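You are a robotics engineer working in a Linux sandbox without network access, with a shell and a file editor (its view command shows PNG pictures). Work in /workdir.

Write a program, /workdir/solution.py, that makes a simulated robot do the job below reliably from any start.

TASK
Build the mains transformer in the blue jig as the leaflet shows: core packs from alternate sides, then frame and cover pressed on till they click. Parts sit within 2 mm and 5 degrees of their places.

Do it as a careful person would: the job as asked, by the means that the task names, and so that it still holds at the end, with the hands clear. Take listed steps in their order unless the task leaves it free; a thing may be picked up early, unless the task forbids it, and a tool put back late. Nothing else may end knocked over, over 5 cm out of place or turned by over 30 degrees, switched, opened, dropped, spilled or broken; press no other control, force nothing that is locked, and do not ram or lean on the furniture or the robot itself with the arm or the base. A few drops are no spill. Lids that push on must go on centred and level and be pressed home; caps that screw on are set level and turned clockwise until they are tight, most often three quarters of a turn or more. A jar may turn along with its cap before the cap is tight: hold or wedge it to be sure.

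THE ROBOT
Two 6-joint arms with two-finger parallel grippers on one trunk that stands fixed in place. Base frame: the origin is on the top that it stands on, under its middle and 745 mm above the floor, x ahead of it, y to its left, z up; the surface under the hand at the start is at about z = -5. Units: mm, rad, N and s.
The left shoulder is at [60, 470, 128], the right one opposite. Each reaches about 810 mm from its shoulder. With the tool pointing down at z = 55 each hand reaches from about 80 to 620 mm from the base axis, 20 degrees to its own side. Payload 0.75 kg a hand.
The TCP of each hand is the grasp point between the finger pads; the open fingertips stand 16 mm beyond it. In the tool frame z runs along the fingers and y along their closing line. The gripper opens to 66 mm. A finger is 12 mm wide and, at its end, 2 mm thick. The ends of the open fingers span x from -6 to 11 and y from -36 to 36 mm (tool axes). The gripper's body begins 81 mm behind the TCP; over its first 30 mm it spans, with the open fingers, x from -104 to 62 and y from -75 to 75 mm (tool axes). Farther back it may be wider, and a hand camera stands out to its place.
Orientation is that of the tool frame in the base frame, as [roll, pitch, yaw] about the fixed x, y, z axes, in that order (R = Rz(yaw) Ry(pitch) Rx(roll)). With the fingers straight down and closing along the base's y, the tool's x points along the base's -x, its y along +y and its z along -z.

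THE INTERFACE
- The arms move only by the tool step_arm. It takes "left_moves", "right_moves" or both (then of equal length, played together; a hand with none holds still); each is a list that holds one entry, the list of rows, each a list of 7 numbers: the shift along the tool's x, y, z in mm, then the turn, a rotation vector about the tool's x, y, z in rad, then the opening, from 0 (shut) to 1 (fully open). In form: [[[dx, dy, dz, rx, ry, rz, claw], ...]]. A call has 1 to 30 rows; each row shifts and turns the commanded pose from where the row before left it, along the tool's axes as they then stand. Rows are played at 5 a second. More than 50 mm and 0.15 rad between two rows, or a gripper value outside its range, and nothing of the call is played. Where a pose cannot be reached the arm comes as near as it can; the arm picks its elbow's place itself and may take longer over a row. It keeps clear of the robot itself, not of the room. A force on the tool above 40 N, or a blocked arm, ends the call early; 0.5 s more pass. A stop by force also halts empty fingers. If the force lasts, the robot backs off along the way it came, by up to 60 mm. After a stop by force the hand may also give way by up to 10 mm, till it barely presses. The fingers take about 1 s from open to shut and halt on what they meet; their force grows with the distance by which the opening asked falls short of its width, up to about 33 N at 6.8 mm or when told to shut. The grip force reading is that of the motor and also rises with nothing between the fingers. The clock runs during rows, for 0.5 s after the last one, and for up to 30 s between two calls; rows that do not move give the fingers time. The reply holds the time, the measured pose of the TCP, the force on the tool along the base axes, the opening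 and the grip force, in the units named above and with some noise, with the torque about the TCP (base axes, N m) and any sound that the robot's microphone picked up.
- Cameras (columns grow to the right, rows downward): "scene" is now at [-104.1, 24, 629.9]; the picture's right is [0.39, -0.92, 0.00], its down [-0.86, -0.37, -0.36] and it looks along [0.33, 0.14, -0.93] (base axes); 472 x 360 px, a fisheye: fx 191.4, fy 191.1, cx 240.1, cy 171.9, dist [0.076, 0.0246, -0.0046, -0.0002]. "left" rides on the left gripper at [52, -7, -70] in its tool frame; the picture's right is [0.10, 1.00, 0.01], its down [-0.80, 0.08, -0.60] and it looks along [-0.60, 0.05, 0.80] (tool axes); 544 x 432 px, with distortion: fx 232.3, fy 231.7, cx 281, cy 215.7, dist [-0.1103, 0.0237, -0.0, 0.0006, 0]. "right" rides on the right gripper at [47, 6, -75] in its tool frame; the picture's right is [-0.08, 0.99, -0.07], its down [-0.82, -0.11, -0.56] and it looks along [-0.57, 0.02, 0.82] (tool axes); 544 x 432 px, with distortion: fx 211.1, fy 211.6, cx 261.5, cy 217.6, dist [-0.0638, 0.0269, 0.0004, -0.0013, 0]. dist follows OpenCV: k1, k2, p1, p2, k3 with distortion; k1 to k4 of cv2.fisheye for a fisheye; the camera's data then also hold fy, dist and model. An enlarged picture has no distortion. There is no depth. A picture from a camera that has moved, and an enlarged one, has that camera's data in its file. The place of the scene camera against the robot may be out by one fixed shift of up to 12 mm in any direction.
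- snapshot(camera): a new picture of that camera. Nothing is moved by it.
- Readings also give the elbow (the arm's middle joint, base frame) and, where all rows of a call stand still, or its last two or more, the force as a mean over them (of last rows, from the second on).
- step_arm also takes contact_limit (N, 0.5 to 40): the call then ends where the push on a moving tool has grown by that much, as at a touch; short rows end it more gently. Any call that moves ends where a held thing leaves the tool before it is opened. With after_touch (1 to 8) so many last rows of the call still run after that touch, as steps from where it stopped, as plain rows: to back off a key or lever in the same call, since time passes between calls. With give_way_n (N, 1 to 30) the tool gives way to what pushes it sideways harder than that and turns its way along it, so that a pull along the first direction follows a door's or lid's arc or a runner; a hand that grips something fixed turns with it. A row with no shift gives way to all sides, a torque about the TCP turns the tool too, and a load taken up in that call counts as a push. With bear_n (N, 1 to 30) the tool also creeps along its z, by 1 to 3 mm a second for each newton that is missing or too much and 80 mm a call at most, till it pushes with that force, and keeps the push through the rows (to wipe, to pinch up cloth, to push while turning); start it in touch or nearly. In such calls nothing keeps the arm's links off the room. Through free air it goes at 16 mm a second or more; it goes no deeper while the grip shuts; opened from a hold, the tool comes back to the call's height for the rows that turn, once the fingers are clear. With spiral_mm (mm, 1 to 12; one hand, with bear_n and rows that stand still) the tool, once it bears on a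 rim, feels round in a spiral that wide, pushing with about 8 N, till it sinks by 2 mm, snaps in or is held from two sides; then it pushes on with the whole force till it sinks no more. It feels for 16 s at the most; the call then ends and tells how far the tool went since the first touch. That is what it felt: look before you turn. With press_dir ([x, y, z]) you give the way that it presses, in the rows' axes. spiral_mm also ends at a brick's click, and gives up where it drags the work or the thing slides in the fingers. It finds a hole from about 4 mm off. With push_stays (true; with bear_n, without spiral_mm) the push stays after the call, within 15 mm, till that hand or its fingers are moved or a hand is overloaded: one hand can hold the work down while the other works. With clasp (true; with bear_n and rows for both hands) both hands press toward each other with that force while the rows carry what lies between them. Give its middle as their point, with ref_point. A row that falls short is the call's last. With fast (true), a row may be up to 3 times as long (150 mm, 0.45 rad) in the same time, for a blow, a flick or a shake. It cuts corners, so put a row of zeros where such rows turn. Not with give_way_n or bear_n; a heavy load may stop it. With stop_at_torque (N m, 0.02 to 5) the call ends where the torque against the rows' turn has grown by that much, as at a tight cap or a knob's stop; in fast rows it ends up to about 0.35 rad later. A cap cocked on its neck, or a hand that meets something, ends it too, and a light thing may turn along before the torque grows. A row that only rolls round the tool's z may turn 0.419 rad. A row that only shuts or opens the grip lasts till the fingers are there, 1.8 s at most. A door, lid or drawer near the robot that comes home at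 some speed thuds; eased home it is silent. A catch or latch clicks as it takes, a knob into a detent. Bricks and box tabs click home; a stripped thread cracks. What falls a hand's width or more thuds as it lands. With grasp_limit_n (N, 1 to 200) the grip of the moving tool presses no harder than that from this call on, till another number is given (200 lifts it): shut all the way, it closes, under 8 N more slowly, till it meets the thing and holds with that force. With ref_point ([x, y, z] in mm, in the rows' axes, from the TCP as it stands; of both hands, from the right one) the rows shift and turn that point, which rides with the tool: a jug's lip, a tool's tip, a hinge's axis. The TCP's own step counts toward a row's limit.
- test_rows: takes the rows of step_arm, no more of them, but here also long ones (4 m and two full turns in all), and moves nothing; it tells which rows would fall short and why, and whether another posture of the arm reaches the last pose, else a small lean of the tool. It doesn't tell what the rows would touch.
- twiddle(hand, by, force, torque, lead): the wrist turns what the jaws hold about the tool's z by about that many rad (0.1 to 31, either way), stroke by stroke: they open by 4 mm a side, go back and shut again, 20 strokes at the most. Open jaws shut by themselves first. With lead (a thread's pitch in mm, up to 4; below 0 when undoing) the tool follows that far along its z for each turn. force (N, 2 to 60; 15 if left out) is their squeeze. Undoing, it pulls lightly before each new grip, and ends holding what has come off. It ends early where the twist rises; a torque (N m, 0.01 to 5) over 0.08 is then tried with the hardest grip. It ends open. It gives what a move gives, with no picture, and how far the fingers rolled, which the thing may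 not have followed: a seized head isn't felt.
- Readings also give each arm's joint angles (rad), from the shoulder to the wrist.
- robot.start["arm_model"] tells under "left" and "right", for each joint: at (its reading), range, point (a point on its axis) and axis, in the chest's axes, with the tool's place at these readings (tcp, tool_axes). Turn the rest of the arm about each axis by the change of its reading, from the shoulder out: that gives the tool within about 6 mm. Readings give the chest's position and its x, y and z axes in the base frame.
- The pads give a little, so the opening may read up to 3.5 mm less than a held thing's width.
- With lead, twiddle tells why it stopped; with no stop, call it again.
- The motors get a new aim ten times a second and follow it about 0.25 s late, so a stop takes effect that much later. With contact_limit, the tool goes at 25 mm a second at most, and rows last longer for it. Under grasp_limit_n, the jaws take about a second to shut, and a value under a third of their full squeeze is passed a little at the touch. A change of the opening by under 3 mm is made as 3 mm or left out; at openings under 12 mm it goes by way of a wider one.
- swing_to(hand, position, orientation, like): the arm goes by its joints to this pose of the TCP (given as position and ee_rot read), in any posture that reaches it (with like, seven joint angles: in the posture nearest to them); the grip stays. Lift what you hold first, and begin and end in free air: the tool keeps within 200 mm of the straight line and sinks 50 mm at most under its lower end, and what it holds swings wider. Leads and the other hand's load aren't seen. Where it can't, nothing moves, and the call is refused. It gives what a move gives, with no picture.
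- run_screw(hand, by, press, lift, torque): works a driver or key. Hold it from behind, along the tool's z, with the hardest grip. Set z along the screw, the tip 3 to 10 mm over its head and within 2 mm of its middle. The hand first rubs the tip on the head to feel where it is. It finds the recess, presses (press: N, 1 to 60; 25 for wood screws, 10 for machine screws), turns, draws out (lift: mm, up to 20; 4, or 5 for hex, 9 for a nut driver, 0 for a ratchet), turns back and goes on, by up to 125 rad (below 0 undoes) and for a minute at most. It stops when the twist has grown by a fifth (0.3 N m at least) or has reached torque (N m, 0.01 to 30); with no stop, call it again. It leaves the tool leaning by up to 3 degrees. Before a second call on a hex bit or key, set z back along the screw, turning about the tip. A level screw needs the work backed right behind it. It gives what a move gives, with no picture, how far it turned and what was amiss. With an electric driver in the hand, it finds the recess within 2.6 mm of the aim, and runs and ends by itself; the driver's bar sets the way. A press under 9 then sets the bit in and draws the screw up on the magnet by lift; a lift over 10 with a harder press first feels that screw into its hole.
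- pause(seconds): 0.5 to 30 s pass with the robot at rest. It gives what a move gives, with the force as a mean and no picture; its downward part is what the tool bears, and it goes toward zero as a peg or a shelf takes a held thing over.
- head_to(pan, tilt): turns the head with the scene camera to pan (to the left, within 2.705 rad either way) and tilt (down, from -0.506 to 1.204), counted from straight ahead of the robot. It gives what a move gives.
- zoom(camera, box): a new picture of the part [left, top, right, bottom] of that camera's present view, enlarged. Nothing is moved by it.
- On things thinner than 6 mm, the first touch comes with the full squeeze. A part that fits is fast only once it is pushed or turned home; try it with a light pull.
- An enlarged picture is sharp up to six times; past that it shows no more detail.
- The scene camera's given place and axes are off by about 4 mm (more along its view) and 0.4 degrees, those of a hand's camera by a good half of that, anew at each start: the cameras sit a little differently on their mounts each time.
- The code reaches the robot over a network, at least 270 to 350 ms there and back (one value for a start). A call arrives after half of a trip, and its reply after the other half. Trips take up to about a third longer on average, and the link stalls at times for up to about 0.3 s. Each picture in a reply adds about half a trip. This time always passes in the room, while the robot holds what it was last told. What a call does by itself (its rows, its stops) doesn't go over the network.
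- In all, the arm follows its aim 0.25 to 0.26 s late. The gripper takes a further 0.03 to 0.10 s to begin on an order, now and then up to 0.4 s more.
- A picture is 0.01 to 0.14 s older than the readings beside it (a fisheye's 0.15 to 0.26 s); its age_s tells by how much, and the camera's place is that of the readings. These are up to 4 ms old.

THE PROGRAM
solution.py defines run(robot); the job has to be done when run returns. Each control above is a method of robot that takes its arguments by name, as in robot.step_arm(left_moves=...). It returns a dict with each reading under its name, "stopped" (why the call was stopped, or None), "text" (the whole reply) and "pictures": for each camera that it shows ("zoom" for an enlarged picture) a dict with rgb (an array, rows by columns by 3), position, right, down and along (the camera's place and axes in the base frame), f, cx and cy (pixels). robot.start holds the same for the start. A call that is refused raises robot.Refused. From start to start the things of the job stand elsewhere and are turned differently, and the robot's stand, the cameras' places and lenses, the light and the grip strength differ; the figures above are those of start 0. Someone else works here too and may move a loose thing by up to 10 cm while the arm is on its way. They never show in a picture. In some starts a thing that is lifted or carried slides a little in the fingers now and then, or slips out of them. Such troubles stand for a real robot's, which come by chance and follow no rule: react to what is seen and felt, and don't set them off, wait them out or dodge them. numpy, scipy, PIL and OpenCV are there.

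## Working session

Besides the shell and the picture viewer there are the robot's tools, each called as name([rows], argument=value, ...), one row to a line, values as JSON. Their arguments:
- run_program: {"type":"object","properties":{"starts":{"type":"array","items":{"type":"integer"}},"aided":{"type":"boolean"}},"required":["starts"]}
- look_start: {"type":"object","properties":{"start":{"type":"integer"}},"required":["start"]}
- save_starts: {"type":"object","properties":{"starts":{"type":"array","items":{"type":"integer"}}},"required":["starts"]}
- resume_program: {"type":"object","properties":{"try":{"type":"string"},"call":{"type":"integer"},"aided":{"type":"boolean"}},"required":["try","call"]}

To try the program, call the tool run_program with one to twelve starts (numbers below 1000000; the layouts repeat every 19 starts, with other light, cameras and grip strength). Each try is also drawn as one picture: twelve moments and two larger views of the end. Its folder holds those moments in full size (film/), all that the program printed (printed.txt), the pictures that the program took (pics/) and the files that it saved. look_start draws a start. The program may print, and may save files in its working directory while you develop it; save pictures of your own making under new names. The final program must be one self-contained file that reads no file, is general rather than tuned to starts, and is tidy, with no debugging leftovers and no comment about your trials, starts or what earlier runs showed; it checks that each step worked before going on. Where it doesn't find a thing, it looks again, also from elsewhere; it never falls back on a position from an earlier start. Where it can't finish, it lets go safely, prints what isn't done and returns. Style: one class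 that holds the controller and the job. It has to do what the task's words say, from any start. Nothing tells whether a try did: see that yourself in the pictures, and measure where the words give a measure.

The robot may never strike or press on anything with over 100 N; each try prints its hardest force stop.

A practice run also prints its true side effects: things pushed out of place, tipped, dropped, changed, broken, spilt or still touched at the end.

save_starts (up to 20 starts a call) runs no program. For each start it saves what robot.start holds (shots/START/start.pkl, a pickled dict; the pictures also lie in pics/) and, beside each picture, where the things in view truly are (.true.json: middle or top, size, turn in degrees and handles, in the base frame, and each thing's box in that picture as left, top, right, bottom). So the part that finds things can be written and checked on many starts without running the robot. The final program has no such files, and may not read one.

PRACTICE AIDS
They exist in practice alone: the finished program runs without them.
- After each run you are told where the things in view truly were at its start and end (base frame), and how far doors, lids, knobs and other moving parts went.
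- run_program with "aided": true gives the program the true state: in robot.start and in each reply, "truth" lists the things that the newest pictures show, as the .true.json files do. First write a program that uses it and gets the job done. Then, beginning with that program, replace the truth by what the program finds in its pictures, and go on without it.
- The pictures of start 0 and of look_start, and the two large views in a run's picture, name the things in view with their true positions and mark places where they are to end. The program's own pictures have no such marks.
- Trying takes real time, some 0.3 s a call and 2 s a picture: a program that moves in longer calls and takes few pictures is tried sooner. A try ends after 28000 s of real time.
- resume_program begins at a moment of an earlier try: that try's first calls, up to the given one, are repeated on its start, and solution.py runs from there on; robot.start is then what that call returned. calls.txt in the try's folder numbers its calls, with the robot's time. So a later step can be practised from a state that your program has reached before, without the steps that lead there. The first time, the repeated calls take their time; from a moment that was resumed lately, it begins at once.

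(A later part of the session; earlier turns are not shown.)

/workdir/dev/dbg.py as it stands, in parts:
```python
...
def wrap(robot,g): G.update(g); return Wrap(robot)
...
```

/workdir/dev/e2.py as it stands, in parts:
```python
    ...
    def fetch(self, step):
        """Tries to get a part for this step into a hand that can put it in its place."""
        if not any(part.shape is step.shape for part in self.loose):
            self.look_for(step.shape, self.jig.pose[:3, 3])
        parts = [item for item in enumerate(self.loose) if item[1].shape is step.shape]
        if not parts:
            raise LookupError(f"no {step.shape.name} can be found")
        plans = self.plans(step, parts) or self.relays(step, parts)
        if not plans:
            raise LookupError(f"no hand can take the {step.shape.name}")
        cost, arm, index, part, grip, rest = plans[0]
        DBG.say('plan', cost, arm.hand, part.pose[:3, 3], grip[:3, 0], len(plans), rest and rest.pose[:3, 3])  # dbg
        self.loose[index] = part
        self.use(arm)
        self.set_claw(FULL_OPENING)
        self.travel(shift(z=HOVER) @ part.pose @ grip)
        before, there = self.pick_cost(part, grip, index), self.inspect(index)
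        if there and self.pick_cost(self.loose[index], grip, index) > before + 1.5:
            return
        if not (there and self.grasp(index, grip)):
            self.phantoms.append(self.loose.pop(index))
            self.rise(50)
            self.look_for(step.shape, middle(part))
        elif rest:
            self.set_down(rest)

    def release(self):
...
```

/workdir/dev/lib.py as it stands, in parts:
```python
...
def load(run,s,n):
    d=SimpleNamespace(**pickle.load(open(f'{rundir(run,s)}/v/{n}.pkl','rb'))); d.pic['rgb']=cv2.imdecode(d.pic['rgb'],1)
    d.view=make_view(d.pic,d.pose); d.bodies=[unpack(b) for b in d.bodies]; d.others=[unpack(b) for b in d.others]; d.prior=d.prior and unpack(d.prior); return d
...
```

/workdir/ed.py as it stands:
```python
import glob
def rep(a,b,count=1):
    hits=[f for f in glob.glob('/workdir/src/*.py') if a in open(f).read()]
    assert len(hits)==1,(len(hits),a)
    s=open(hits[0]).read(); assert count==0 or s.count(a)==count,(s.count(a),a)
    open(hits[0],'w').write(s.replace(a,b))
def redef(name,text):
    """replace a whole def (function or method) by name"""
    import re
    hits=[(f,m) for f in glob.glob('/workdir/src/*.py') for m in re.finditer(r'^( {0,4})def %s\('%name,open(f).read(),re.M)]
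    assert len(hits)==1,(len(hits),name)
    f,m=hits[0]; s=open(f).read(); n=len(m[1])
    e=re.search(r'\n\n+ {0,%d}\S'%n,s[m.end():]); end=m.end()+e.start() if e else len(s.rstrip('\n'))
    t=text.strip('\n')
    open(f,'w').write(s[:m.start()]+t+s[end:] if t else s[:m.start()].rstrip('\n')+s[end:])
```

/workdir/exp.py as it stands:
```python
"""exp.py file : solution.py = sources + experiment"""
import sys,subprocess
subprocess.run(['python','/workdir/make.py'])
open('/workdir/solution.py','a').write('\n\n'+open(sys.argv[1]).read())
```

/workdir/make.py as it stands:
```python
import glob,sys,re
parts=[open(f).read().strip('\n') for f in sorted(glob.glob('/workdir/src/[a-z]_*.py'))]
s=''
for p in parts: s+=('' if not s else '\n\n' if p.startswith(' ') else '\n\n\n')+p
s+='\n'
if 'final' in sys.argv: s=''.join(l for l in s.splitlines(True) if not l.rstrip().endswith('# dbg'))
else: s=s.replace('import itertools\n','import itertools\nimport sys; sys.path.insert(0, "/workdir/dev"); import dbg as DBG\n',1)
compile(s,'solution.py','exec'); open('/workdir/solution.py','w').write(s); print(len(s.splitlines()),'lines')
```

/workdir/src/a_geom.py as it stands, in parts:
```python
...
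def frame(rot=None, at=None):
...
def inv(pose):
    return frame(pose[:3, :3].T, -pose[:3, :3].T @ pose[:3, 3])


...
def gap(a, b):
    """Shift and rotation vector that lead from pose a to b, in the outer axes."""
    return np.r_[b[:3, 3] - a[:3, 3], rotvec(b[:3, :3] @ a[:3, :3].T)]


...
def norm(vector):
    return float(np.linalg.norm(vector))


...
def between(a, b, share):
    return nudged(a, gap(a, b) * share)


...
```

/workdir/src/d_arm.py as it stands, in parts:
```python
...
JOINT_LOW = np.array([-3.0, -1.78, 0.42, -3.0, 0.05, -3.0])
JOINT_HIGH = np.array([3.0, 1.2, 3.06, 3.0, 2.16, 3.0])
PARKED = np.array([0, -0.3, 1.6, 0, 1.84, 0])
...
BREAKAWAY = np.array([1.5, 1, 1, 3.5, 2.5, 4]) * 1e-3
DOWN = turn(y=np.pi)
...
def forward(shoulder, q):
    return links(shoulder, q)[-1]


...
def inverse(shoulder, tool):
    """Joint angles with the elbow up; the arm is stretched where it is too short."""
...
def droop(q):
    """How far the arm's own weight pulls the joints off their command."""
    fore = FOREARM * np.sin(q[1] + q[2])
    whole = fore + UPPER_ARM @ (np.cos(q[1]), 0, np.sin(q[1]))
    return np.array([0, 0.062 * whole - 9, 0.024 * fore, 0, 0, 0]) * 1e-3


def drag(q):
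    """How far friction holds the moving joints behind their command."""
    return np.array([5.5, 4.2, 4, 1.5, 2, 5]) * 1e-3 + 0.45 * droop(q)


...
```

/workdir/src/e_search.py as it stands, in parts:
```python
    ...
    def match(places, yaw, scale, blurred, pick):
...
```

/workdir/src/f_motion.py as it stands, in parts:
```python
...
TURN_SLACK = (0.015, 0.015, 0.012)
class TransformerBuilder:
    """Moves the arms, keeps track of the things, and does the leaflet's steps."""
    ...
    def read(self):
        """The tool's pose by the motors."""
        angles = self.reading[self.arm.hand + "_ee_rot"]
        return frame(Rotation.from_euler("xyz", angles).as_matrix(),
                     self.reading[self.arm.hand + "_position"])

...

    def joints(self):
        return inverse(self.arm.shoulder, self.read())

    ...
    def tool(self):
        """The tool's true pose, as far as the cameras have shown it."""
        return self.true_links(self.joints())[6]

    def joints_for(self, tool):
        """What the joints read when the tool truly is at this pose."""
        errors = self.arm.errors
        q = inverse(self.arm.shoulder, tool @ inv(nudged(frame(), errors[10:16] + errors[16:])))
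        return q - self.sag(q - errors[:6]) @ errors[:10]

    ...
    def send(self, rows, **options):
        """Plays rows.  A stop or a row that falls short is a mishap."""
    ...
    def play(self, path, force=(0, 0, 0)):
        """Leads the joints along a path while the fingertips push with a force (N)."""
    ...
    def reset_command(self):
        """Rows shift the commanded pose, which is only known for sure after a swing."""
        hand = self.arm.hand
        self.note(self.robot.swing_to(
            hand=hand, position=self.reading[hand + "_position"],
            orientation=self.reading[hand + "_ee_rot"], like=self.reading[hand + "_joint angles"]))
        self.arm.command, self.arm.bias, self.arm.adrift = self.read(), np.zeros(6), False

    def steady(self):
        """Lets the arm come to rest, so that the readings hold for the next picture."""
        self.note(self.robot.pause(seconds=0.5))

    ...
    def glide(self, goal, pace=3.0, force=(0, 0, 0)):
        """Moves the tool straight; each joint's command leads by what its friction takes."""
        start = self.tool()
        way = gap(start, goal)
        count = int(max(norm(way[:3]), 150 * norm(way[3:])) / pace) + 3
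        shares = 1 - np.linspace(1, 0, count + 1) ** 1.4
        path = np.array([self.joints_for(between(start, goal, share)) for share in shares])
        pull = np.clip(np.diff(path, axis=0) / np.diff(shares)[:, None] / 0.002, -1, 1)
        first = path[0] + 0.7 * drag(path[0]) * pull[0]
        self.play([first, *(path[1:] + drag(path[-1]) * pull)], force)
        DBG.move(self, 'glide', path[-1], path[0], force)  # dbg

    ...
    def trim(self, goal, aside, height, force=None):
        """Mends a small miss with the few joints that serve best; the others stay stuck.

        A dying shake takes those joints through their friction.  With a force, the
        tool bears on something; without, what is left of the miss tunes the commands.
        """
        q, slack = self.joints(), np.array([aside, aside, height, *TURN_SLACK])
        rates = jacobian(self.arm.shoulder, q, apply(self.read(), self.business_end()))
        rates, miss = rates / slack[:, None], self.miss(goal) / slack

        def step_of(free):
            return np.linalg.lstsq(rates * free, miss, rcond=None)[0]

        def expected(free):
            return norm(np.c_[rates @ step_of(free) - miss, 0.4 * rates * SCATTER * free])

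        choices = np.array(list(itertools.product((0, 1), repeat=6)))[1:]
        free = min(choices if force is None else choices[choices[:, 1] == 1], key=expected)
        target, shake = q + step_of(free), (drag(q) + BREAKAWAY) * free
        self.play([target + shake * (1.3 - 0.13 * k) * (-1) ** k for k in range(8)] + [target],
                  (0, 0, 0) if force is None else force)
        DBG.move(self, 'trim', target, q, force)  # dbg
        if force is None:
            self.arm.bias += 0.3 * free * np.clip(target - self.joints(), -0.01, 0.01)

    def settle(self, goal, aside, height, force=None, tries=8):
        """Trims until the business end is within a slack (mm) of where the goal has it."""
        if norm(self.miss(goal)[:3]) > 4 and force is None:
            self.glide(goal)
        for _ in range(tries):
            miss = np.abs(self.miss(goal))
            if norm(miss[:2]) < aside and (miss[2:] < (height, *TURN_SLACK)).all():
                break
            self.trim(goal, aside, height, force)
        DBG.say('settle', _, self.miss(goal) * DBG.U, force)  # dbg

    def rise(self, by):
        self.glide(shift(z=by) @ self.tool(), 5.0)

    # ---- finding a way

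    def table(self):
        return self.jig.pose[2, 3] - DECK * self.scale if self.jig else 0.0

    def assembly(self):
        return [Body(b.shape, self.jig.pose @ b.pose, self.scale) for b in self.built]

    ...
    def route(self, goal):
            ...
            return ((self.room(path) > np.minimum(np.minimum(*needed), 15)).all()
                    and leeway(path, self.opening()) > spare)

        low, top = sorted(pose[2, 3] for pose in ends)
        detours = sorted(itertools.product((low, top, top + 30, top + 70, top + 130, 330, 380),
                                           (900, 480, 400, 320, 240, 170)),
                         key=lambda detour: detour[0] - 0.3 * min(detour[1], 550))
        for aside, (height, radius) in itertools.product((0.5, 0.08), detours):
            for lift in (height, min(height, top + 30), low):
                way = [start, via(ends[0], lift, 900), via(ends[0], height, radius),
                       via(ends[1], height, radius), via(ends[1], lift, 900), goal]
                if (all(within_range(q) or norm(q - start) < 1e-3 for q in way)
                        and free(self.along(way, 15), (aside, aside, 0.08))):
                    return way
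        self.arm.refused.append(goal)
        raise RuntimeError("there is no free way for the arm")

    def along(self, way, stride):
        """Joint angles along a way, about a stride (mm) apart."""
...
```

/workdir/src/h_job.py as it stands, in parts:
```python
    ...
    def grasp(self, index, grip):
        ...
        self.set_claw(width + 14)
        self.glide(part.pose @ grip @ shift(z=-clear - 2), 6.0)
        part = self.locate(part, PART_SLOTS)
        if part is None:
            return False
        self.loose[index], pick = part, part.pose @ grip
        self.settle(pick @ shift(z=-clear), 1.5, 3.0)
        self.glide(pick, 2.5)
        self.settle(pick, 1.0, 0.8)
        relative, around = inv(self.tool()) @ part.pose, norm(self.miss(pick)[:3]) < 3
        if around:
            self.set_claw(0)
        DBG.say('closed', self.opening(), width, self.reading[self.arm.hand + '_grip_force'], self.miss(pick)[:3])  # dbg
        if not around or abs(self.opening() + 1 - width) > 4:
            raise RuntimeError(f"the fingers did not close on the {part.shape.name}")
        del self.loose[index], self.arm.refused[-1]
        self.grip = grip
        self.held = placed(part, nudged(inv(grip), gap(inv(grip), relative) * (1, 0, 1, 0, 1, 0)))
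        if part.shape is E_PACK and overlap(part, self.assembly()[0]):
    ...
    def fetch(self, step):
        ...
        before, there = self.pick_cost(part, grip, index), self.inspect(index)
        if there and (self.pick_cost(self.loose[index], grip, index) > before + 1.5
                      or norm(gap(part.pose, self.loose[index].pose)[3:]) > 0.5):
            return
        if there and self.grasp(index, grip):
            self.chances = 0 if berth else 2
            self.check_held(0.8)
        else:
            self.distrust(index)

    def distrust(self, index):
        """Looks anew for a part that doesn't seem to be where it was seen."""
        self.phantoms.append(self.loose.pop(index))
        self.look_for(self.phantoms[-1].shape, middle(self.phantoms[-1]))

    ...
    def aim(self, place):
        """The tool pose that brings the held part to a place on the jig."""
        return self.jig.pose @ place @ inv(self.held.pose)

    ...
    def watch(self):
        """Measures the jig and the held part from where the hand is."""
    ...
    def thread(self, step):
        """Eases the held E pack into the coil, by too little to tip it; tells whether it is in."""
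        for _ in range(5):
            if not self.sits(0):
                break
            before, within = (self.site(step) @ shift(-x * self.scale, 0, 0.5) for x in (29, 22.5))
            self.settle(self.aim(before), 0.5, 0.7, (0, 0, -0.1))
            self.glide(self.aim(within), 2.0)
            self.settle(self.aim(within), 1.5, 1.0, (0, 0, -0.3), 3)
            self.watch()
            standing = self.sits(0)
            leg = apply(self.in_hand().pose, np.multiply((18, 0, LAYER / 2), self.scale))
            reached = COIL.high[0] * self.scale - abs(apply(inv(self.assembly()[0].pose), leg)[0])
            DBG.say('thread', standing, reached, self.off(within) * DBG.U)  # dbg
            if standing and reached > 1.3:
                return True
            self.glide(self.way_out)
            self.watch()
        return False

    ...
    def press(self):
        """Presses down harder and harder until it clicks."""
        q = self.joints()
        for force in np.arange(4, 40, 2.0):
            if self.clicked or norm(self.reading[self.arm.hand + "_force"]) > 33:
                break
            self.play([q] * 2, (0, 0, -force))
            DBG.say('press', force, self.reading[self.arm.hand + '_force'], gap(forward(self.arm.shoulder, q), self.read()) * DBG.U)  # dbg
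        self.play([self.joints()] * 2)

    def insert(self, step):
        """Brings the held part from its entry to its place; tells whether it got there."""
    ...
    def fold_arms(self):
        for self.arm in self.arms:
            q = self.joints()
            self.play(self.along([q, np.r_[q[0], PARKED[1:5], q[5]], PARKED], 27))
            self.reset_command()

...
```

```bash
cd /workdir && cat > /tmp/b.py <<'EOF'
import glob,numpy as np
np.set_printoptions(precision=1,suppress=True,linewidth=170)
for f in sorted(glob.glob('/workdir/runs/03[367]_start*/moves.txt')):
    R=[l.split() for l in open(f)]; out=[]
    for h in ('left','right'):
        r=[r for r in R if r[1].startswith('trim') and r[2]==h]
        if not r: continue
        A=np.array([[float(x) for x in x[4:]] for x in r]); b=A[:,19]*1e3; F=np.linalg.norm(A[:,30:33],axis=1)
        out.append(f'{h[0]} med {np.median(b):5.1f} max {b.max():5.1f}@{r[b.argmax()][0]:>4} F {F.max():4.0f}@{r[F.argmax()][0]:>4}')
    print(f.split('/')[3],*out,sep=' | ')
EOF
python /tmp/b.py
```

```text
033_start21 | l med   0.0 max  14.8@ 149 F    5@ 125
033_start26 | l med  -4.4 max   0.0@  89 F    9@ 114 | r med  -0.8 max   1.8@ 528 F    6@ 524
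033_start27 | l med   0.0 max   0.0@  87 F    6@  89 | r med  -2.7 max   1.8@ 313 F    7@ 315
033_start28 | l med  -3.1 max   2.0@ 300 F   10@ 317 | r med  -0.7 max   0.8@ 241 F    5@ 110
033_start29 | l med  -2.8 max   0.2@ 664 F   11@ 673 | r med  -3.5 max   0.0@ 148 F   14@ 532
033_start30 | l med  -1.8 max   2.7@ 298 F   13@ 417 | r med  -0.3 max   1.2@ 155 F   12@ 644
033_start31 | l med  -3.0 max   2.8@ 626 F    9@ 109 | r med  -1.5 max   1.2@ 198 F   10@ 563
033_start33 | l med   0.8 max   6.9@ 628 F   13@ 628 | r med   4.6 max   8.9@ 498 F   17@ 699
033_start34 | l med  -0.3 max   2.5@ 861 F   16@ 432 | r med   0.5 max   1.4@ 496 F   10@ 510
033_start35 | l med  -0.9 max   1.7@ 206 F   13@ 216 | r med  -6.6 max   0.0@  94 F    6@ 499
033_start36 | l med  -0.2 max   7.2@ 568 F   14@ 442 | r med  -6.6 max   0.0@  92 F    6@  96
033_start37 | l med   1.1 max   6.2@ 704 F   12@ 739 | r med  -4.1 max   0.0@  93 F    5@ 119
036_start11 | l med  -2.7 max   1.1@ 330 F   14@ 107 | r med  -0.3 max   0.2@ 709 F    6@ 278
036_start13 | l med   0.0 max   0.0@ 636 F    5@ 657 | r med   0.3 max   2.6@ 357 F   10@ 392
036_start15 | l med  -0.8 max   3.3@ 558 F    8@ 109 | r med  -2.3 max   0.9@ 330 F    8@ 455
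036_start2 | l med   0.0 max   0.2@  92 F    3@  89
036_start21 | l med  -2.3 max   2.2@ 622 F   11@ 648 | r med  -2.7 max   0.0@ 164 F    6@ 450
036_start28 | l med   0.6 max   6.2@ 160 F   16@ 165 | r med   6.0 max  23.9@ 611 F   35@ 611
036_start30 | l med  -3.3 max   1.9@ 256 F   15@ 106 | r med  -1.2 max   4.3@ 677 F   13@ 683
036_start34 | l med  -0.8 max   0.2@ 253 F   11@ 183 | r med  -0.1 max   4.1@ 478 F    8@ 615
036_start36 | l med  -4.6 max   0.0@ 441 F   16@ 592 | r med  -7.1 max   0.0@ 102 F   15@ 671
036_start37 | l med  -2.3 max   3.3@ 542 F   11@ 629 | r med  -4.2 max   0.1@ 255 F    8@ 294
036_start4 | l med  -0.3 max   0.4@ 567 F   12@ 238 | r med  -4.2 max   0.0@ 142 F    6@ 301
036_start9 | l med  -1.7 max   1.7@ 307 F   12@ 168 | r med  -3.5 max   0.0@  94 F    5@ 111
037_start40 | l med   4.8 max  10.6@ 465 F   12@ 176 | r med   4.7 max  30.0@1135 F   27@1108
037_start41 | l med   0.0 max   0.0@ 112 F    3@ 125
037_start42 | l med   6.6 max  19.4@ 357 F   15@ 826 | r med  -1.4 max   2.5@ 527 F    7@ 160
037_start43 | l med   1.6 max   7.5@ 134 F    8@ 247 | r med   0.4 max   9.6@ 615 F    8@ 697
037_start44 | l med   0.9 max  11.9@ 661 F   10@ 497
037_start45 | l med   2.5 max  12.3@ 662 F   12@ 177 | r med   3.0 max   4.4@ 566 F    9@ 477
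037_start46 | l med   2.9 max   4.0@ 894 F    6@ 875 | r med   0.3 max   3.6@ 842 F   10@ 308
037_start47 | l med   1.3 max   6.6@ 479 F   13@ 768 | r med   0.8 max   3.6@1106 F   11@1112
037_start48 | r med  -2.3 max   3.1@ 570 F   10@ 174
037_start49 | l med   8.4 max  14.5@ 436 F   14@ 439 | r med   0.1 max   4.7@ 953 F    8@ 957
037_start50 | l med  -0.7 max   5.9@ 805 F   12@ 946 | r med   9.8 max  16.5@ 628 F    9@ 504
037_start51 | l med   7.3 max   8.1@1418 F    6@1433 | r med   2.8 max  21.0@1592 F   34@1571
```

```bash
cd /workdir && cat > dev/x8.py <<'EOF'
def run(robot):
    robot = DBG.wrap(robot, globals())
    b = TransformerBuilder(robot); b.fold_arms()
    def probe(tag, q):
        b.play(b.along([b.joints(), q], 27))
        sh = drag(q) + BREAKAWAY; E = []
        for sg in (1, -1):
            b.play([q + sg * sh * (2.5 - 0.15 * k) * (-1) ** k for k in range(16)] + [q]); E.append(b.joints() - q)
        print(tag, (np.mean(E, 0) * 1e3).round(1), gap(forward(b.arm.shoulder, q), b.read())[:3].round(1))
    for r in (500, 330):
        q = inverse(b.arm.shoulder, frame(at=np.r_[b.arm.shoulder[:2], 0] + (r, 0, 190)) @ DOWN)
        probe('base', q)
        b.rise(25)
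        a = b.read(); b.reset_command(); print('swing moved', gap(a, b.read())[:3].round(1), (inverse(b.arm.shoulder, b.read()) - inverse(b.arm.shoulder, a)) * 1e3, b.reading['text'][-200:])
        a = b.read(); b.steady(); print('pause moved', gap(a, b.read())[:3].round(1))
        probe('after', q)
        b.play(b.along([b.joints(), PARKED], 27)); a = b.read(); b.reset_command(); print('swing moved', gap(a, b.read())[:3].round(1))
        probe('parked', q)
EOF
python exp.py dev/x8.py
```

```text
2216 lines
```

run_program(starts=[0,49], aided=true)

```text
start 0: the program ran to its end; ended at 95 s after 32 calls; force stops 0; side effects: none; picture: runs/038_start0/film.png
truly, at the start (base frame, mm): mains coil middle [338.0, 232.0, 23.0], turned 157.0 degrees; e-shaped core pack middle [-100.0, -210.0, 13.0], turned 28.0 degrees; straight core pack middle [241.0, 66.0, 13.0], turned 152.0 degrees; e-shaped core pack middle [-21.0, -169.0, 13.0], turned 28.0 degrees; straight core pack middle [306.0, 115.0, 13.0], turned 123.0 degrees; e-shaped core pack middle [-143.0, -128.0, 13.0], turned 28.0 degrees; straight core pack middle [200.0, 116.0, 13.0], turned 123.0 degrees; e-shaped core pack middle [-75.0, -79.0, 13.0], turned -104.0 degrees; straight core pack middle [282.0, 155.0, 13.0], turned -83.0 degrees; clamp frame middle [124.0, -189.0, 13.0], turned 32.0 degrees; terminal cover middle [243.0, 409.0, 3.0], turned 55.0 degrees; short pack rest middle [253.0, 115.0, 2.0], turned 33.0 degrees
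truly, at the end (base frame, mm): mains coil middle [338.0, 232.0, 23.0], turned 157.0 degrees; e-shaped core pack middle [-100.0, -210.0, 13.0], turned 28.0 degrees; straight core pack middle [241.0, 66.0, 13.0], turned 152.0 degrees; e-shaped core pack middle [-21.0, -169.0, 13.0], turned 28.0 degrees; straight core pack middle [306.0, 115.0, 13.0], turned 123.0 degrees; e-shaped core pack middle [-143.0, -128.0, 13.0], turned 28.0 degrees; straight core pack middle [200.0, 116.0, 13.0], turned 123.0 degrees; e-shaped core pack middle [-75.0, -79.0, 13.0], turned -104.0 degrees; straight core pack middle [282.0, 155.0, 13.0], turned -83.0 degrees; clamp frame middle [124.0, -189.0, 13.0], turned 32.0 degrees; terminal cover middle [243.0, 409.0, 3.0], turned 55.0 degrees
base [-1.  -2.4 -3.7 -1.1  6.1  0.5] [-0.7 -0.4  0.5]
swing moved [ 0.1 -0.3 -4.9] [ 0.18  7.04  4.75 -1.99 -0.78  1.76]  0.0, 0.819, -0.003, 1.785, 0.002]
right_elbow: [267.9, -470.1, 352.1]
chest position: [-0.1, 0.1, 128.0]
chest axes: [[1.0, 0.0, 0.0], [0.0, 1.0, 0.0], [0.0, 0.0, 1.0]]
head pan, tilt: [0.405, 1.201]
pause moved [0. 0. 0.]
after [-0.3 -7.6 -2.7 -0.6  1.3 -0.8] [-0.4  0.2  4.1]
swing moved [-0.2 -0.3 -1.2]
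parked [ 0.7 -1.9 -5.7 -2.6  4.1  1.5] [-0.6  0.3  4.6]
base [-0.2 -1.2 -3.  -1.6 -0.8  2.6] [ 1.  -0.6  1.2]
swing moved [-0.2 -0.2 -2.1] [-0.61  2.99  3.7   0.02 -1.69 -0.61] , 0.0, 1.721, -0.003, 1.513, 0.003]
right_elbow: [92.1, -470.0, 432.0]
chest position: [-0.1, 0.1, 128.0]
chest axes: [[1.0, 0.0, 0.0], [0.0, 1.0, 0.0], [0.0, 0.0, 1.0]]
head pan, tilt: [0.405, 1.201]
pause moved [ 0.   0.  -0.1]
after [ 1.3 -1.2 -1.5  0.6  3.7 -0.4] [0.5 1.  1.2]
swing moved [-0.1  0.1 -1. ]
parked [ 0.7 -3.2  0.1 -1.6 -2.8 -0.7] [ 0.2 -0.1  1.5]

start 49: the program ran to its end; ended at 92 s after 32 calls; force stops 0; side effects: none; picture: runs/038_start49/film.png
truly, at the start (base frame, mm): mains coil middle [282.0, 81.0, 23.0], turned 26.0 degrees; e-shaped core pack middle [42.0, -344.0, 13.0], turned 78.0 degrees; straight core pack middle [60.0, 175.0, 13.0], turned 20.0 degrees; e-shaped core pack middle [60.0, -256.0, 13.0], turned 78.0 degrees; straight core pack middle [105.0, 257.0, 13.0], turned 145.0 degrees; e-shaped core pack middle [-50.0, -325.0, 13.0], turned 78.0 degrees; straight core pack middle [7.0, 219.0, 13.0], turned 145.0 degrees; e-shaped core pack middle [-32.0, -238.0, 13.0], turned 78.0 degrees; clamp frame middle [308.0, -66.0, 13.0], turned -176.0 degrees; terminal cover middle [172.0, 97.0, 3.0], turned -129.0 degrees; short pack rest middle [56.0, 238.0, 3.0], turned 55.0 degrees
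truly, at the end (base frame, mm): mains coil middle [282.0, 81.0, 23.0], turned 26.0 degrees; e-shaped core pack middle [42.0, -344.0, 13.0], turned 78.0 degrees; straight core pack middle [60.0, 175.0, 13.0], turned 20.0 degrees; e-shaped core pack middle [60.0, -256.0, 13.0], turned 78.0 degrees; straight core pack middle [105.0, 257.0, 13.0], turned 145.0 degrees; e-shaped core pack middle [-50.0, -325.0, 13.0], turned 78.0 degrees; straight core pack middle [7.0, 219.0, 13.0], turned 145.0 degrees; e-shaped core pack middle [-32.0, -238.0, 13.0], turned 78.0 degrees; clamp frame middle [308.0, -66.0, 13.0], turned -176.0 degrees; terminal cover middle [172.0, 97.0, 3.0], turned -129.0 degrees
base [ 0.6 -9.2  8.5  0.1 -2.8  0.6] [-2.2  0.3  3. ]
swing moved [ 0.6 -0.1 -4. ] [ 0.26  9.65 -2.74 -1.17  3.09  0.02] 545, 0.0, 0.831, 0.0, 1.78, 0.003]
right_elbow: [265.9, -469.9, 354.0]
chest position: [-0.1, 0.1, 128.1]
chest axes: [[1.0, 0.0, 0.0], [0.0, 1.0, 0.0], [0.0, 0.0, 1.0]]
head pan, tilt: [0.321, 1.201]
pause moved [ 0.1  0.  -0.1]
after [ 0.9 -3.5  6.7  1.6 -8.2  1.6] [ 0.6  0.3 -0.3]
swing moved [ 0.   0.4 -2.4]
parked [ 1.2 -2.3 -7.6  1.1  7.4 -1.3] [-0.5  0.4  2.2]
base [-0.5 -1.8 -6.7  0.6  1.6  0.4] [2.4 0.5 1.7]
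swing moved [ 0.3 -0.1 -1.4] [-0.3   3.81  0.44 -0.   -0.26 -0.3 ] , 0.0, 1.709, 0.002, 1.524, -0.002]
right_elbow: [92.9, -469.9, 432.0]
chest position: [-0.1, 0.1, 128.1]
chest axes: [[1.0, 0.0, 0.0], [0.0, 1.0, 0.0], [0.0, 0.0, 1.0]]
head pan, tilt: [0.321, 1.201]
pause moved [ 0.   0.  -0.1]
after [ 1.1 -2.2 -0.5 -0.6  0.6  3.2] [0.4 0.3 0.9]
swing moved [ 0.  -0.3 -0.8]
parked [ 2.1 -4.8  2.4  1.6 -4.7  2.9] [0.5 0.1 0.8]
```

```bash
cd /workdir && cat > /tmp/e3.py <<'EOF'
import sys; sys.path.insert(0,'/workdir')
from ed import *
rep('''        else:
            self.distrust(index)

''','''        else:
            self.rise(50)
            self.distrust(index)

''')
rep('''        path = np.array([self.joints_for(between(start, goal, share)) for share in shares])
''','''        path = np.clip([self.joints_for(between(start, goal, share)) for share in shares],
                       np.minimum(JOINT_LOW, self.joints()), np.maximum(JOINT_HIGH, self.joints()))
''')
rep('''        A dying shake takes those joints through their friction.  With a force, the
        tool bears on something; without, what is left of the miss tunes the commands.
''','''        A dying shake takes those joints through their friction.  With a force, the tool
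        is to bear on something.  While it is in the air, the miss tunes the commands.
''')
rep('''        if force is None:
            self.arm.bias += 0.3 * free * np.clip(target - self.joints(), -0.01, 0.01)
''','''        if force is None or self.miss(goal)[2] < -1.5:
            self.arm.bias = self.arm.bias + 0.3 * free * np.clip(target - self.joints(), -0.01, 0.01)
''')
redef('settle','''
    def settle(self, goal, aside, height, force=None, tries=8):
        """Trims until the business end is within a slack (mm) of where the goal has it.

        Gives the distance that is left.
        """
        bias = self.arm.bias
        if norm(self.miss(goal)[:3]) > 4 and force is None:
            self.glide(goal)
        for _ in range(tries):
            miss = np.abs(self.miss(goal))
            if norm(miss[:2]) < aside and (miss[2:] < (height, *TURN_SLACK)).all():
                break
            self.trim(goal, aside, height, force)
            if self.load() > 22:
                break
        DBG.say('settle', _, self.miss(goal) * DBG.U, force)  # dbg
        if self.miss(goal)[2] < -1.5 and self.reading[self.arm.hand + "_force"][2] > 5:
            self.arm.bias = bias
        return norm(self.miss(goal)[:3])
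''')
rep('''    def joints(self):''','''    def load(self):
        return norm(self.reading[self.arm.hand + "_force"])

    def joints(self):''')
rep('''if self.clicked or norm(self.reading[self.arm.hand + "_force"]) > 33:''','''if self.clicked or self.load() > 33:''')
rep('''        self.settle(pick, 1.0, 0.8)
        relative, around = inv(self.tool()) @ part.pose, norm(self.miss(pick)[:3]) < 3
''','''        around = self.settle(pick, 1.0, 0.8) < 3
        relative = inv(self.tool()) @ part.pose
''')
rep('''            self.settle(self.aim(before), 0.5, 0.7, (0, 0, -0.1))
''','''            if self.settle(self.aim(before), 0.5, 0.7, (0, 0, -0.1)) > 2.5:
                self.watch()
                continue
''')
rep('''            for lift in (height, min(height, top + 30), low):
''','''            for lift in np.unique(np.minimum(height, (height, top + 30, low + 130, low + 60, low)))[::-1]:
''')
EOF
python /tmp/e3.py; cat > /tmp/b.py <<'EOF'
import glob,numpy as np,re
np.set_printoptions(precision=1,suppress=True,linewidth=170)
for f in sorted(glob.glob('/workdir/runs/03[367]_start*/moves.txt')):
    M={int(l.split()[0]):l.split() for l in open(f)}
    L=open(f.replace('moves','log')).read().split('\n')
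    for i,l in enumerate(L):
        m=re.match(r'\[(\d+)\] settle (\d) \[(.*)\] (.*)',l)
        if m:
            e=np.array(m[3].split(),float)
            if np.linalg.norm(e[:3])>1.5 and m[2] in '57' and int(m[1]) in M:
                r=M[int(m[1])]; print(f.split('/')[3],m[1],r[3],e[:3],m[4],np.array(r[-3:],float),np.array(r[23:25],float)*1e3,L[i+1][:30])
EOF
python /tmp/b.py
```

```text
033_start26 475 Ip [ 0.2 -1.4 -1.9] (0, 0, -0.3) [-0.7  4.7 -1.3] [-8.3  6.9] [477] V134 match I pack 0.936 
033_start27 182 Ep [ 0.1  1.6 -1.1] (0, 0, -0.1) [ 0.  -1.6 -2.6] [-2.7  0.2] [182] slide 0.000 [-29.99  -1.
033_start27 280 Ep [ 0.  -0.8 -1.4] (0, 0, -0.1) [-0.8  1.8 -2.1] [-5.8  0.2] [280] slide 0.000 [-29.32  -0.
033_start28 166 Ep [-0.5  1.1 -2.6] (0, 0, -0.1) [ 1.  -6.1 -1.3] [-3.3  0. ] [166] slide 0.000 [-33.24  -0.
033_start28 304 Ep [-0.1 -1.7  1.7] None [ 1.7 -3.2 -2.5] [-2.3  0.7] [308] settle 4 [-0.28 -0.1   0
033_start28 493 Ip [-0.4 -0.9 -1.4] (0, 0, -0.3) [ 0.8  3.  -0.9] [-1.6 -0.5] [495] V129 match I pack 0.992 
033_start30 254 Ep [-1.  -1.5 -0.6] (0, 0, -0.1) [ 1.7  6.6 -0.3] [ 1.2 -3.4] [254] slide 0.000 [-30.08   0.
033_start30 298 Ip [ 0.1  0.1 -1.8] None [ 1.3 -4.4  0.9] [ 2.7 -2.9] [300] V87 match I pack 0.978 [
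033_start30 544 Ip [0.1 0.1 1.5] None [  2.9 -11.5  -0.4] [-3.5  0.1] [544] slide 0.000 [-4.35  0.08
033_start31 109 coi [-0.   0.8  1.8] None [ 0.5 -8.7 -1.2] [-5.2  0. ] [109] lower 0.000 [-0.74 -0.21
033_start31 197 Ep [-0.7 -0.5 -1.8] None [ 0.7 -0.4 -0.5] [0.2 0. ] [201] settle 4 [ 0.02 -0.35  0
033_start31 568 Ep [-0.1 -1.4 -1.2] None [ 0.8  9.2 -0.6] [-2.2  0. ] [576] settle 7 [-0.08  1.17 -1
033_start31 576 Ep [-0.1  1.2 -1.5] (0, 0, -0.1) [-0.2 -4.3 -2.7] [-1.5  0. ] [576] slide 0.000 [-30.16   0.
033_start33 791 cov [ 1.1 -0.4  4.3] None [ -0.8 -11.    1. ] [  5.8 -14.5] [793] V195 match cover 0.979 [
033_start34 521 Ip [-0.   0.8  1.5] (0, 0, -0.3) [ 1.4  4.5 -1. ] [1.4 0. ] [525] V132 match jig 0.911 [-0
033_start35 210 Ip [-0.7  1.5 -1.5] None [ 0.8 -3.9  0.5] [-0.4  0. ] [210] slide 0.000 [-3.52  1.47
033_start35 264 Ep [ 0.4  0.2 -1.5] (0, 0, -0.1) [ 1.1  2.  -1.7] [-6.6  0. ] [264] slide 0.000 [-27.51  -0.
033_start35 469 Ip [0.  0.6 1.7] None [ 2.3 -8.8 -0.3] [-1.7  5.3] [469] slide 0.000 [-3.74  0.35
033_start36 256 Ep [-0.2 -1.4 -1.2] (0, 0, -0.1) [ 0.1  2.6 -0.5] [-6.7  0.5] [256] slide 0.000 [-32.46  -0.
033_start36 558 - [-0.6  0.7 -1.5] None [-0.2 -0.5  4.4] [6.2 3. ] [559] closed 8.400 9.361 26.50
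033_start37 492 Ep [ 1.4 -2.1 -1.8] (0, 0, -0.1) [ 0.7  3.3 -0.5] [-6.5 -0.1] [492] slide 0.000 [-29.69  -2.
033_start37 505 Ep [ 0.3 -0.9 -1.3] (0, 0, -0.3) [ 0.7  2.3 -2.6] [-6.5 -0.1] [507] V134 match E pack 0.863 
033_start37 619 fra [-0.8  0.6 -1.2] None [ 0.2 -5.3  0.3] [1.2 6.3] [619] lower 0.000 [ 0.05 -0.92
033_start37 708 cov [-0.2  1.1 -1.8] None [ 2.1 -4.1  0. ] [3.1 7.8] [710] V174 match cover 0.978 [
033_start37 720 cov [ 0.6  1.  -2.7] None [-0.4  0.4 -1.1] [2.8 8.5] [720] lower 0.000 [-1.14 -0.16
036_start11 216 Ip [-0.2 -0.4  1.4] (0, 0, -0.3) [ 1.8 -9.6 -1.7] [-2.7  0. ] [218] V60 match I pack 0.995 [
036_start21 192 Ep [-0.2 -0.5 -1.5] (0, 0, -0.1) [-0.1  1.1 -0.8] [-1.9  0. ] [192] slide 0.000 [-29.05   0.
036_start21 324 Ep [-0.6 -0.7 -1.2] (0, 0, -0.1) [-0.2  0.6 -2.2] [-2.8  0. ] [324] slide 0.000 [-30.54   0.
036_start21 546 Ep [ 0.2 -0.3 -2. ] (0, 0, -0.1) [ 0.   0.1 -2.4] [-2.7  0. ] [546] slide 0.000 [-29.78  -0.
036_start21 566 Ep [ 0.6  0.4 -1.4] (0, 0, -0.3) [ 0.  -0.6 -1.3] [-2.7  0. ] [568] V142 match E pack 0.922 
036_start28 165 Ep [0.2 1.  2.5] None [  2.3 -15.5   1.3] [ 3.4 -1. ] [173] settle 7 [-0.24 -0.95 -0
036_start28 498 Ip [-0.3 -1.  -8.3] (0, 0, -0.3) [-1.6 -5.2  4. ] [-2.9  1.2] [500] V137 match I pack 0.538 
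036_start28 565 - [ 0.5 -2.3 -4.6] None [-1.5  2.6 14. ] [17.1 10.7] [566] TXT step_arm ['stopped i
036_start28 586 - [ 0.1 -0.3 -3. ] None [-0.6 -3.7  7.2] [17.2  0. ] [587] TXT step_arm ['stopped i
036_start28 606 - [-0.6 -0.7 -3. ] None [0.7 4.2 9.8] [13.9  0. ] [612] TXT step_arm ['stopped i
036_start28 632 - [-0.2 -0.5 -4. ] None [-1.2 -4.8 12.4] [16.1  5.6] [633] TXT step_arm ['stopped i
036_start28 653 - [ 0.1 -0.8 -4.4] None [-2.7 -4.1 10.8] [19.9  1.5] [654] TXT step_arm ['stopped i
036_start28 674 - [-0.2 -1.8 -4.1] None [ 1.   1.6 10.8] [17.3  4.4] [675] TXT step_arm ['stopped i
036_start28 695 - [ 0.2 -0.2 -4. ] None [-1.8 -5.3 12.9] [20.1  0. ] [696] TXT step_arm ['stopped i
036_start28 716 - [ 0.  -0.7 -4. ] None [-1.5 -1.7 13.4] [18.   3.4] [717] TXT step_arm ['stopped i
036_start28 737 - [ 0.5  0.7 -3.5] None [-0.5 -6.7 15.5] [20.4  0. ] [738] TXT step_arm ['stopped i
036_start28 758 - [-0.3 -0.8 -3.9] None [-1.  -4.7 11.2] [18.8  1.4] [759] TXT step_arm ['stopped i
036_start28 779 - [-0.1 -0.3 -4. ] None [-0.8 -8.4 13. ] [19.7  1.2] [780] TXT step_arm ['stopped i
036_start28 800 - [ 0.3 -1.3 -4.4] None [-1.5 -1.  12.6] [17.4  7.3] [801] TXT step_arm ['stopped i
036_start28 821 - [-0.3 -1.6 -4.1] None [-0.3 -0.7 13.7] [16.8  4. ] [822] TXT step_arm ['stopped i
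036_start28 842 - [ 0.5 -1.  -4.2] None [-0.4  1.7 14.3] [18.   3.8] [843] TXT step_arm ['stopped i
036_start30 390 Ip [-0.7  1.4 -1.2] None [ 1.1 -7.   0.3] [-1.9 -0.7] [390] slide 0.000 [-5.63 -0.84
036_start30 518 Ip [-0.4  1.1 -1.6] (0, 0, -0.3) [ 0.9 -6.2 -1. ] [-3.5 -0.7] [520] V140 match I pack 0.960 
036_start30 684 - [-0.8 -1.3 -0.9] None [-1.8 -2.7  0. ] [ 2.8 -4.1] [685] closed 50.200 51.230 32.
036_start30 836 - [ 0.5 -1.4 -3.4] None [1.7 5.4 0.9] [ 2.3 -5.4] [836] closed 42.000 27.790 0.0
036_start34 189 - [-0.8  0.9 -1.4] None [-0.1 -3.7  0.4] [0.  2.3] [190] closed 53.600 54.702 31.
036_start34 204 Ip [-0.2  0.2  1.8] None [ 0.6 -5.  -1.2] [-2.5 -0.4] [206] V60 match I pack 0.961 [
036_start37 472 Ep [ 0.8 -0.1 -1.6] (0, 0, -0.1) [-0.6 -0.8 -0.8] [-4.3  1.3] [472] slide 0.000 [-28.47  -0.
036_start37 631 fra [ 0.2 -0.3 -2.2] None [-0.9  5.1 -2.5] [-3.9  2.6] [631] lower 0.000 [ 0.06  0.33
036_start4 581 Ep [-3.   1.6 -7.4] (0, 0, -0.3) [0.  3.3 4.4] [0.4 1.5] [583] V155 match E pack 0.892 
036_start4 591 Ep [-1.7  1.8 -8.4] (0, 0, -0.3) [0.1 1.3 2.8] [0.4 1.5] [593] V157 match E pack 0.876 
036_start4 601 Ep [-1.9  1.6 -8.4] (0, 0, -0.3) [ 0.3 -1.1  6.4] [0.4 1.5] [603] V159 match E pack 0.835 
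036_start4 632 Ep [-0.5  1.4 -1.9] (0, 0, -0.3) [  1.9 -10.4   3.6] [-0.3  1.5] [634] V165 match E pack 0.933 
036_start4 642 Ep [-0.4  1.4 -1.7] (0, 0, -0.3) [ 0.2 -6.2  1.4] [-0.3  1.5] [644] V167 match E pack 0.887 
036_start4 652 Ep [-0.5  1.2 -1.7] (0, 0, -0.3) [-0.1 -1.5 -0.4] [-0.3  1.5] [654] V169 match E pack 0.929 
036_start4 771 Ep [ 0.1 -0.2 -1.7] (0, 0, -0.1) [-0.8  0.3 -0.4] [-4.2 -1.3] [771] slide 0.000 [-27.98  -0.
036_start9 435 Ep [ 0.9 -0.7 -1.3] (0, 0, -0.1) [ 0.8 -1.6 -1.2] [-2.2  3.3] [435] slide 0.000 [-31.61   0.
037_start40 474 Ip [-0.1  1.4 -0.6] (0, 0, -0.3) [-0.2 -2.8  0.4] [10.6 -4. ] [476] V117 match I pack 0.945 
037_start40 727 Ep [ 0.4  0.5 -1.8] None [-0.1  0.7  0. ] [ 6.6 -2. ] [729] V188 match E pack 0.906 
037_start40 810 Ip [ 0.1  2.7 -3.2] (0, 0, -0.3) [ 0.9 -3.4 -0.3] [3.3 3. ] [812] V208 match I pack 0.971 
037_start40 1108 - [ 0.4 -0.8 -7.7] None [ -7.9 -16.8  19.7] [27.  -0.9] [1108] closed 42.100 28.922 0.
037_start40 1142 - [0.6 0.9 3.2] None [ 0.  -0.4 -2.4] [ 9.  -0.9] [1151] settle 7 [-0.77 -1.12 -
037_start40 1151 - [-0.8 -1.1 -2.6] None [ 0.4 -1.2 11.5] [19.  -0.9] [1152] closed 32.000 32.853 33
037_start42 314 Ip [ 0.4  0.8 -1.6] None [ 0.  -1.3 -0.3] [ 16.  -11.8] [316] V85 match I pack 0.979 [
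037_start42 326 Ip [-0.  -1.7 -2.5] None [-0.1  4.5 -1.5] [ 14.8 -11.8] [326] slide 0.000 [-5.88 -0.27
037_start42 583 Ep [-0.3 -0.9 -1.3] (0, 0, -0.1) [0.  4.4 0.5] [-2.4  1.4] [587] settle 2 [-0.76 -0.23 -1
037_start42 826 - [-0.5 -0.4 -2. ] None [-0.1  4.4 14.3] [15.2 -2.1] [827] closed 7.300 8.323 26.70
037_start43 186 Ep [-0.9 -0.4 -2.3] (0, 0, -0.1) [ 0.2  2.2 -1.6] [-5.4 -1.8] [190] settle 2 [ 0.12  0.13 -2
037_start43 244 Ip [ 0.1 -2.   1.4] None [ 0.8 -3.7 -1.6] [ 2.1 -1.7] [244] slide 0.000 [-6.1  -1.16
037_start43 532 Ip [-0.9  1.4 -1.4] (0, 0, -0.3) [ 0.2 -4.4 -0.8] [1. 0.] [534] V149 match I pack 0.963 
037_start43 551 Ip [-0.8  1.1 -1.5] (0, 0, -0.3) [ 1.3 -3.7 -0.7] [1. 0.] [553] V153 match I pack 0.975 
037_start43 632 - [ 0.8 -0.7  2.2] None [ 3.2  3.7 -2.3] [1.1 0. ] [634] settle 1 [ 0.27 -0.05  0
037_start44 661 - [-0.5  1.9 -3.4] None [-0.2  2.1  8.8] [11.9  3.8] [661] closed 23.300 9.694 0.00
037_start45 195 coi [-0.1  0.5 -4.5] (0, 0, -0.3) [-0.1 -6.3  0. ] [0.5 4.1] [197] V50 match coil 0.878 [ 0
037_start45 546 - [-0.5  1.7  0.3] None [ 1.8 -0.7 -2.2] [0.7 0.5] [547] closed 50.400 50.813 25.
037_start45 609 - [-1.   1.1 -1.1] None [ 2.2 -3.2 -2.2] [ 4.6 -1.7] [610] closed 49.900 50.816 25.
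037_start45 632 Ip [ 0.6 -1.   1.8] None [-0.6 -2.1 -0.8] [ 7.2 -1.7] [632] slide 0.000 [-4.79 -0.99
037_start45 662 - [ 0.5 -1.7  5. ] None [-1.1  2.2 -2.5] [12.3 -1.7] [662] pinched 67.775 [ 0.53 -1
037_start46 843 - [-2.6 -2.1 -2.1] None [1.2 1.7 0.1] [ 3.6 -1.1] [843] closed 23.000 8.641 0.10
037_start47 625 Ep [-0.3  0.1 -4.6] (0, 0, -0.1) [-0.2  7.5 -2.4] [ 1.3 -1.8] [629] settle 2 [-0.08 -0.46 -3
037_start49 369 Ep [-0.4  0.3  1.4] None [ 0.9  0.4 -1. ] [ 1.5 -1.8] [370] V97 match coil 0.859 [ 0
037_start49 441 Ip [ 0.8 -1.9  1. ] None [-0.8  3.4 -1.2] [11.6 -0.5] [441] slide 0.000 [-2.52  1.05
037_start49 618 Ip [ 0.5 -2.4 -1. ] (0, 0, -0.3) [-0.8  7.4 -1.8] [11.4  2.5] [620] V160 match I pack 0.959 
037_start49 834 Ip [-0.3  0.9  3.1] None [ 0.9 -7.9  0.8] [7. 0.] [834] slide 0.000 [-5.11 -0.42
037_start50 376 Ep [-0.   0.1 -1.7] (0, 0, -0.1) [ 0.6 -2.  -1.5] [2.2 0. ] [378] settle 1 [ 0.1   0.62 -0
037_start51 381 Ep [ 0.1  0.  -1.8] (0, 0, -0.1) [-0.6 -0.9 -2.3] [2.7 0. ] [385] settle 2 [-0.23 -0.51 -1
037_start51 630 Ep [-1.1  0.7 -1. ] (0, 0, -0.1) [ 0.7 -0.4 -0.7] [ 2.8 -1.3] [631] settle 0 [-0.09  0.21  0
037_start51 1544 - [ 0.  -1.3 -3.1] None [-0.5 -7.8 19.1] [18.4 -0.1] [1544] closed 42.500 29.072 0.
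037_start51 1592 - [-0.6  0.1 -4.4] None [ -3.5 -10.6  25.2] [21.  0.] [1592] closed 48.500 33.000 4.
```

```bash
cd /workdir && cat > dev/x8.py <<'EOF'
def run(robot):
    robot = DBG.wrap(robot, globals())
    b = TransformerBuilder(robot); b.fold_arms()
    for r in (540, 500, 420):
        q = inverse(b.arm.shoulder, frame(at=np.r_[b.arm.shoulder[:2], 0] + (r, 0, 150)) @ DOWN)
        b.play(b.along([b.joints(), q], 27)); b.rise(25)
        q0 = b.joints(); b.reset_command(); out = [b.joints() - q0]
        b.send([[0.0] * 6 + [1]] * 5); out.append(b.joints() - q0)
        for s in (1, -1):
            b.send([[0, 0, s * 10.0, 0, 0, 0, 1]] * 3 + [[0, 0, -s * 3.0, 0, 0, 0, 1]] * 10); out.append(b.joints() - q0)
        print(r, *[(o[[1, 2, 4]] * 1e3).round(1) for o in out], 'mean', ((out[2] + out[3])[[1, 2, 4]] * 500).round(1), 'droop', droop(q)[1:3] * 1e3)
EOF
python exp.py dev/x8.py
```

```text
2232 lines
```

run_program(starts=[0,49], aided=true)

```text
start 0: the program ran to its end; ended at 54 s after 22 calls; force stops 0; side effects: none; picture: runs/039_start0/film.png
truly, at the start (base frame, mm): mains coil middle [338.0, 232.0, 23.0], turned 157.0 degrees; e-shaped core pack middle [-100.0, -210.0, 13.0], turned 28.0 degrees; straight core pack middle [241.0, 66.0, 13.0], turned 152.0 degrees; e-shaped core pack middle [-21.0, -169.0, 13.0], turned 28.0 degrees; straight core pack middle [306.0, 115.0, 13.0], turned 123.0 degrees; e-shaped core pack middle [-143.0, -128.0, 13.0], turned 28.0 degrees; straight core pack middle [200.0, 116.0, 13.0], turned 123.0 degrees; e-shaped core pack middle [-75.0, -79.0, 13.0], turned -104.0 degrees; straight core pack middle [282.0, 155.0, 13.0], turned -83.0 degrees; clamp frame middle [124.0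, -189.0, 13.0], turned 32.0 degrees; terminal cover middle [243.0, 409.0, 3.0], turned 55.0 degrees; short pack rest middle [253.0, 115.0, 2.0], turned 33.0 degrees
truly, at the end (base frame, mm): mains coil middle [338.0, 232.0, 23.0], turned 157.0 degrees; e-shaped core pack middle [-100.0, -210.0, 13.0], turned 28.0 degrees; straight core pack middle [241.0, 66.0, 13.0], turned 152.0 degrees; e-shaped core pack middle [-21.0, -169.0, 13.0], turned 28.0 degrees; straight core pack middle [306.0, 115.0, 13.0], turned 123.0 degrees; e-shaped core pack middle [-143.0, -128.0, 13.0], turned 28.0 degrees; straight core pack middle [200.0, 116.0, 13.0], turned 123.0 degrees; e-shaped core pack middle [-75.0, -79.0, 13.0], turned -104.0 degrees; straight core pack middle [282.0, 155.0, 13.0], turned -83.0 degrees; clamp frame middle [124.0, -189.0, 13.0], turned 32.0 degrees; terminal cover middle [243.0, 409.0, 3.0], turned 55.0 degrees
540 [ 4.2  9.4 -6.6] [ 8.7  4.5 -3.2] [  2.1  31.4 -11.5] [30.3 17.5 -7.8] mean [16.2 24.5 -9.7] droop [24.48  7.15]
500 [8.9 0.2 1.9] [8.8 0.6 1.6] [ 9.3 14.3 -0.6] [27.6  0.4  2. ] mean [18.4  7.4  0.7] droop [22.   7.2]
420 [6.1 0.8 2.1] [6.5 0.8 2.6] [22.  13.7  1.3] [21.  -0.2  6.1] mean [21.5  6.8  3.7] droop [17.04  7.07]

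start 49: the program ran to its end; ended at 51 s after 22 calls; force stops 0; side effects: none; picture: runs/039_start49/film.png
truly, at the start (base frame, mm): mains coil middle [282.0, 81.0, 23.0], turned 26.0 degrees; e-shaped core pack middle [42.0, -344.0, 13.0], turned 78.0 degrees; straight core pack middle [60.0, 175.0, 13.0], turned 20.0 degrees; e-shaped core pack middle [60.0, -256.0, 13.0], turned 78.0 degrees; straight core pack middle [105.0, 257.0, 13.0], turned 145.0 degrees; e-shaped core pack middle [-50.0, -325.0, 13.0], turned 78.0 degrees; straight core pack middle [7.0, 219.0, 13.0], turned 145.0 degrees; e-shaped core pack middle [-32.0, -238.0, 13.0], turned 78.0 degrees; clamp frame middle [308.0, -66.0, 13.0], turned -176.0 degrees; terminal cover middle [172.0, 97.0, 3.0], turned -129.0 degrees; short pack rest middle [56.0, 238.0, 3.0], turned 55.0 degrees
truly, at the end (base frame, mm): mains coil middle [282.0, 81.0, 23.0], turned 26.0 degrees; e-shaped core pack middle [42.0, -344.0, 13.0], turned 78.0 degrees; straight core pack middle [60.0, 175.0, 13.0], turned 20.0 degrees; e-shaped core pack middle [60.0, -256.0, 13.0], turned 78.0 degrees; straight core pack middle [105.0, 257.0, 13.0], turned 145.0 degrees; e-shaped core pack middle [-50.0, -325.0, 13.0], turned 78.0 degrees; straight core pack middle [7.0, 219.0, 13.0], turned 145.0 degrees; e-shaped core pack middle [-32.0, -238.0, 13.0], turned 78.0 degrees; clamp frame middle [308.0, -66.0, 13.0], turned -176.0 degrees; terminal cover middle [172.0, 97.0, 3.0], turned -129.0 degrees
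540 [ 8.7  1.9 -0.6] [11.2 -1.6  2.4] [ 9.1 20.3 -3.4] [35.1  5.9  1. ] mean [22.1 13.1 -1.2] droop [24.48  7.15]
500 [ 8.4  1.  -0.4] [ 8.4  1.  -0.4] [12.5 13.6 -0.1] [28.4  6.3  0.3] mean [20.5  9.9  0.1] droop [22.   7.2]
420 [ 7.2 -0.4 -0.8] [ 7.6 -0.3 -1.3] [29.6 20.2 -5.8] [21.4  0.9  4.7] mean [25.5 10.6 -0.5] droop [17.04  7.07]
```

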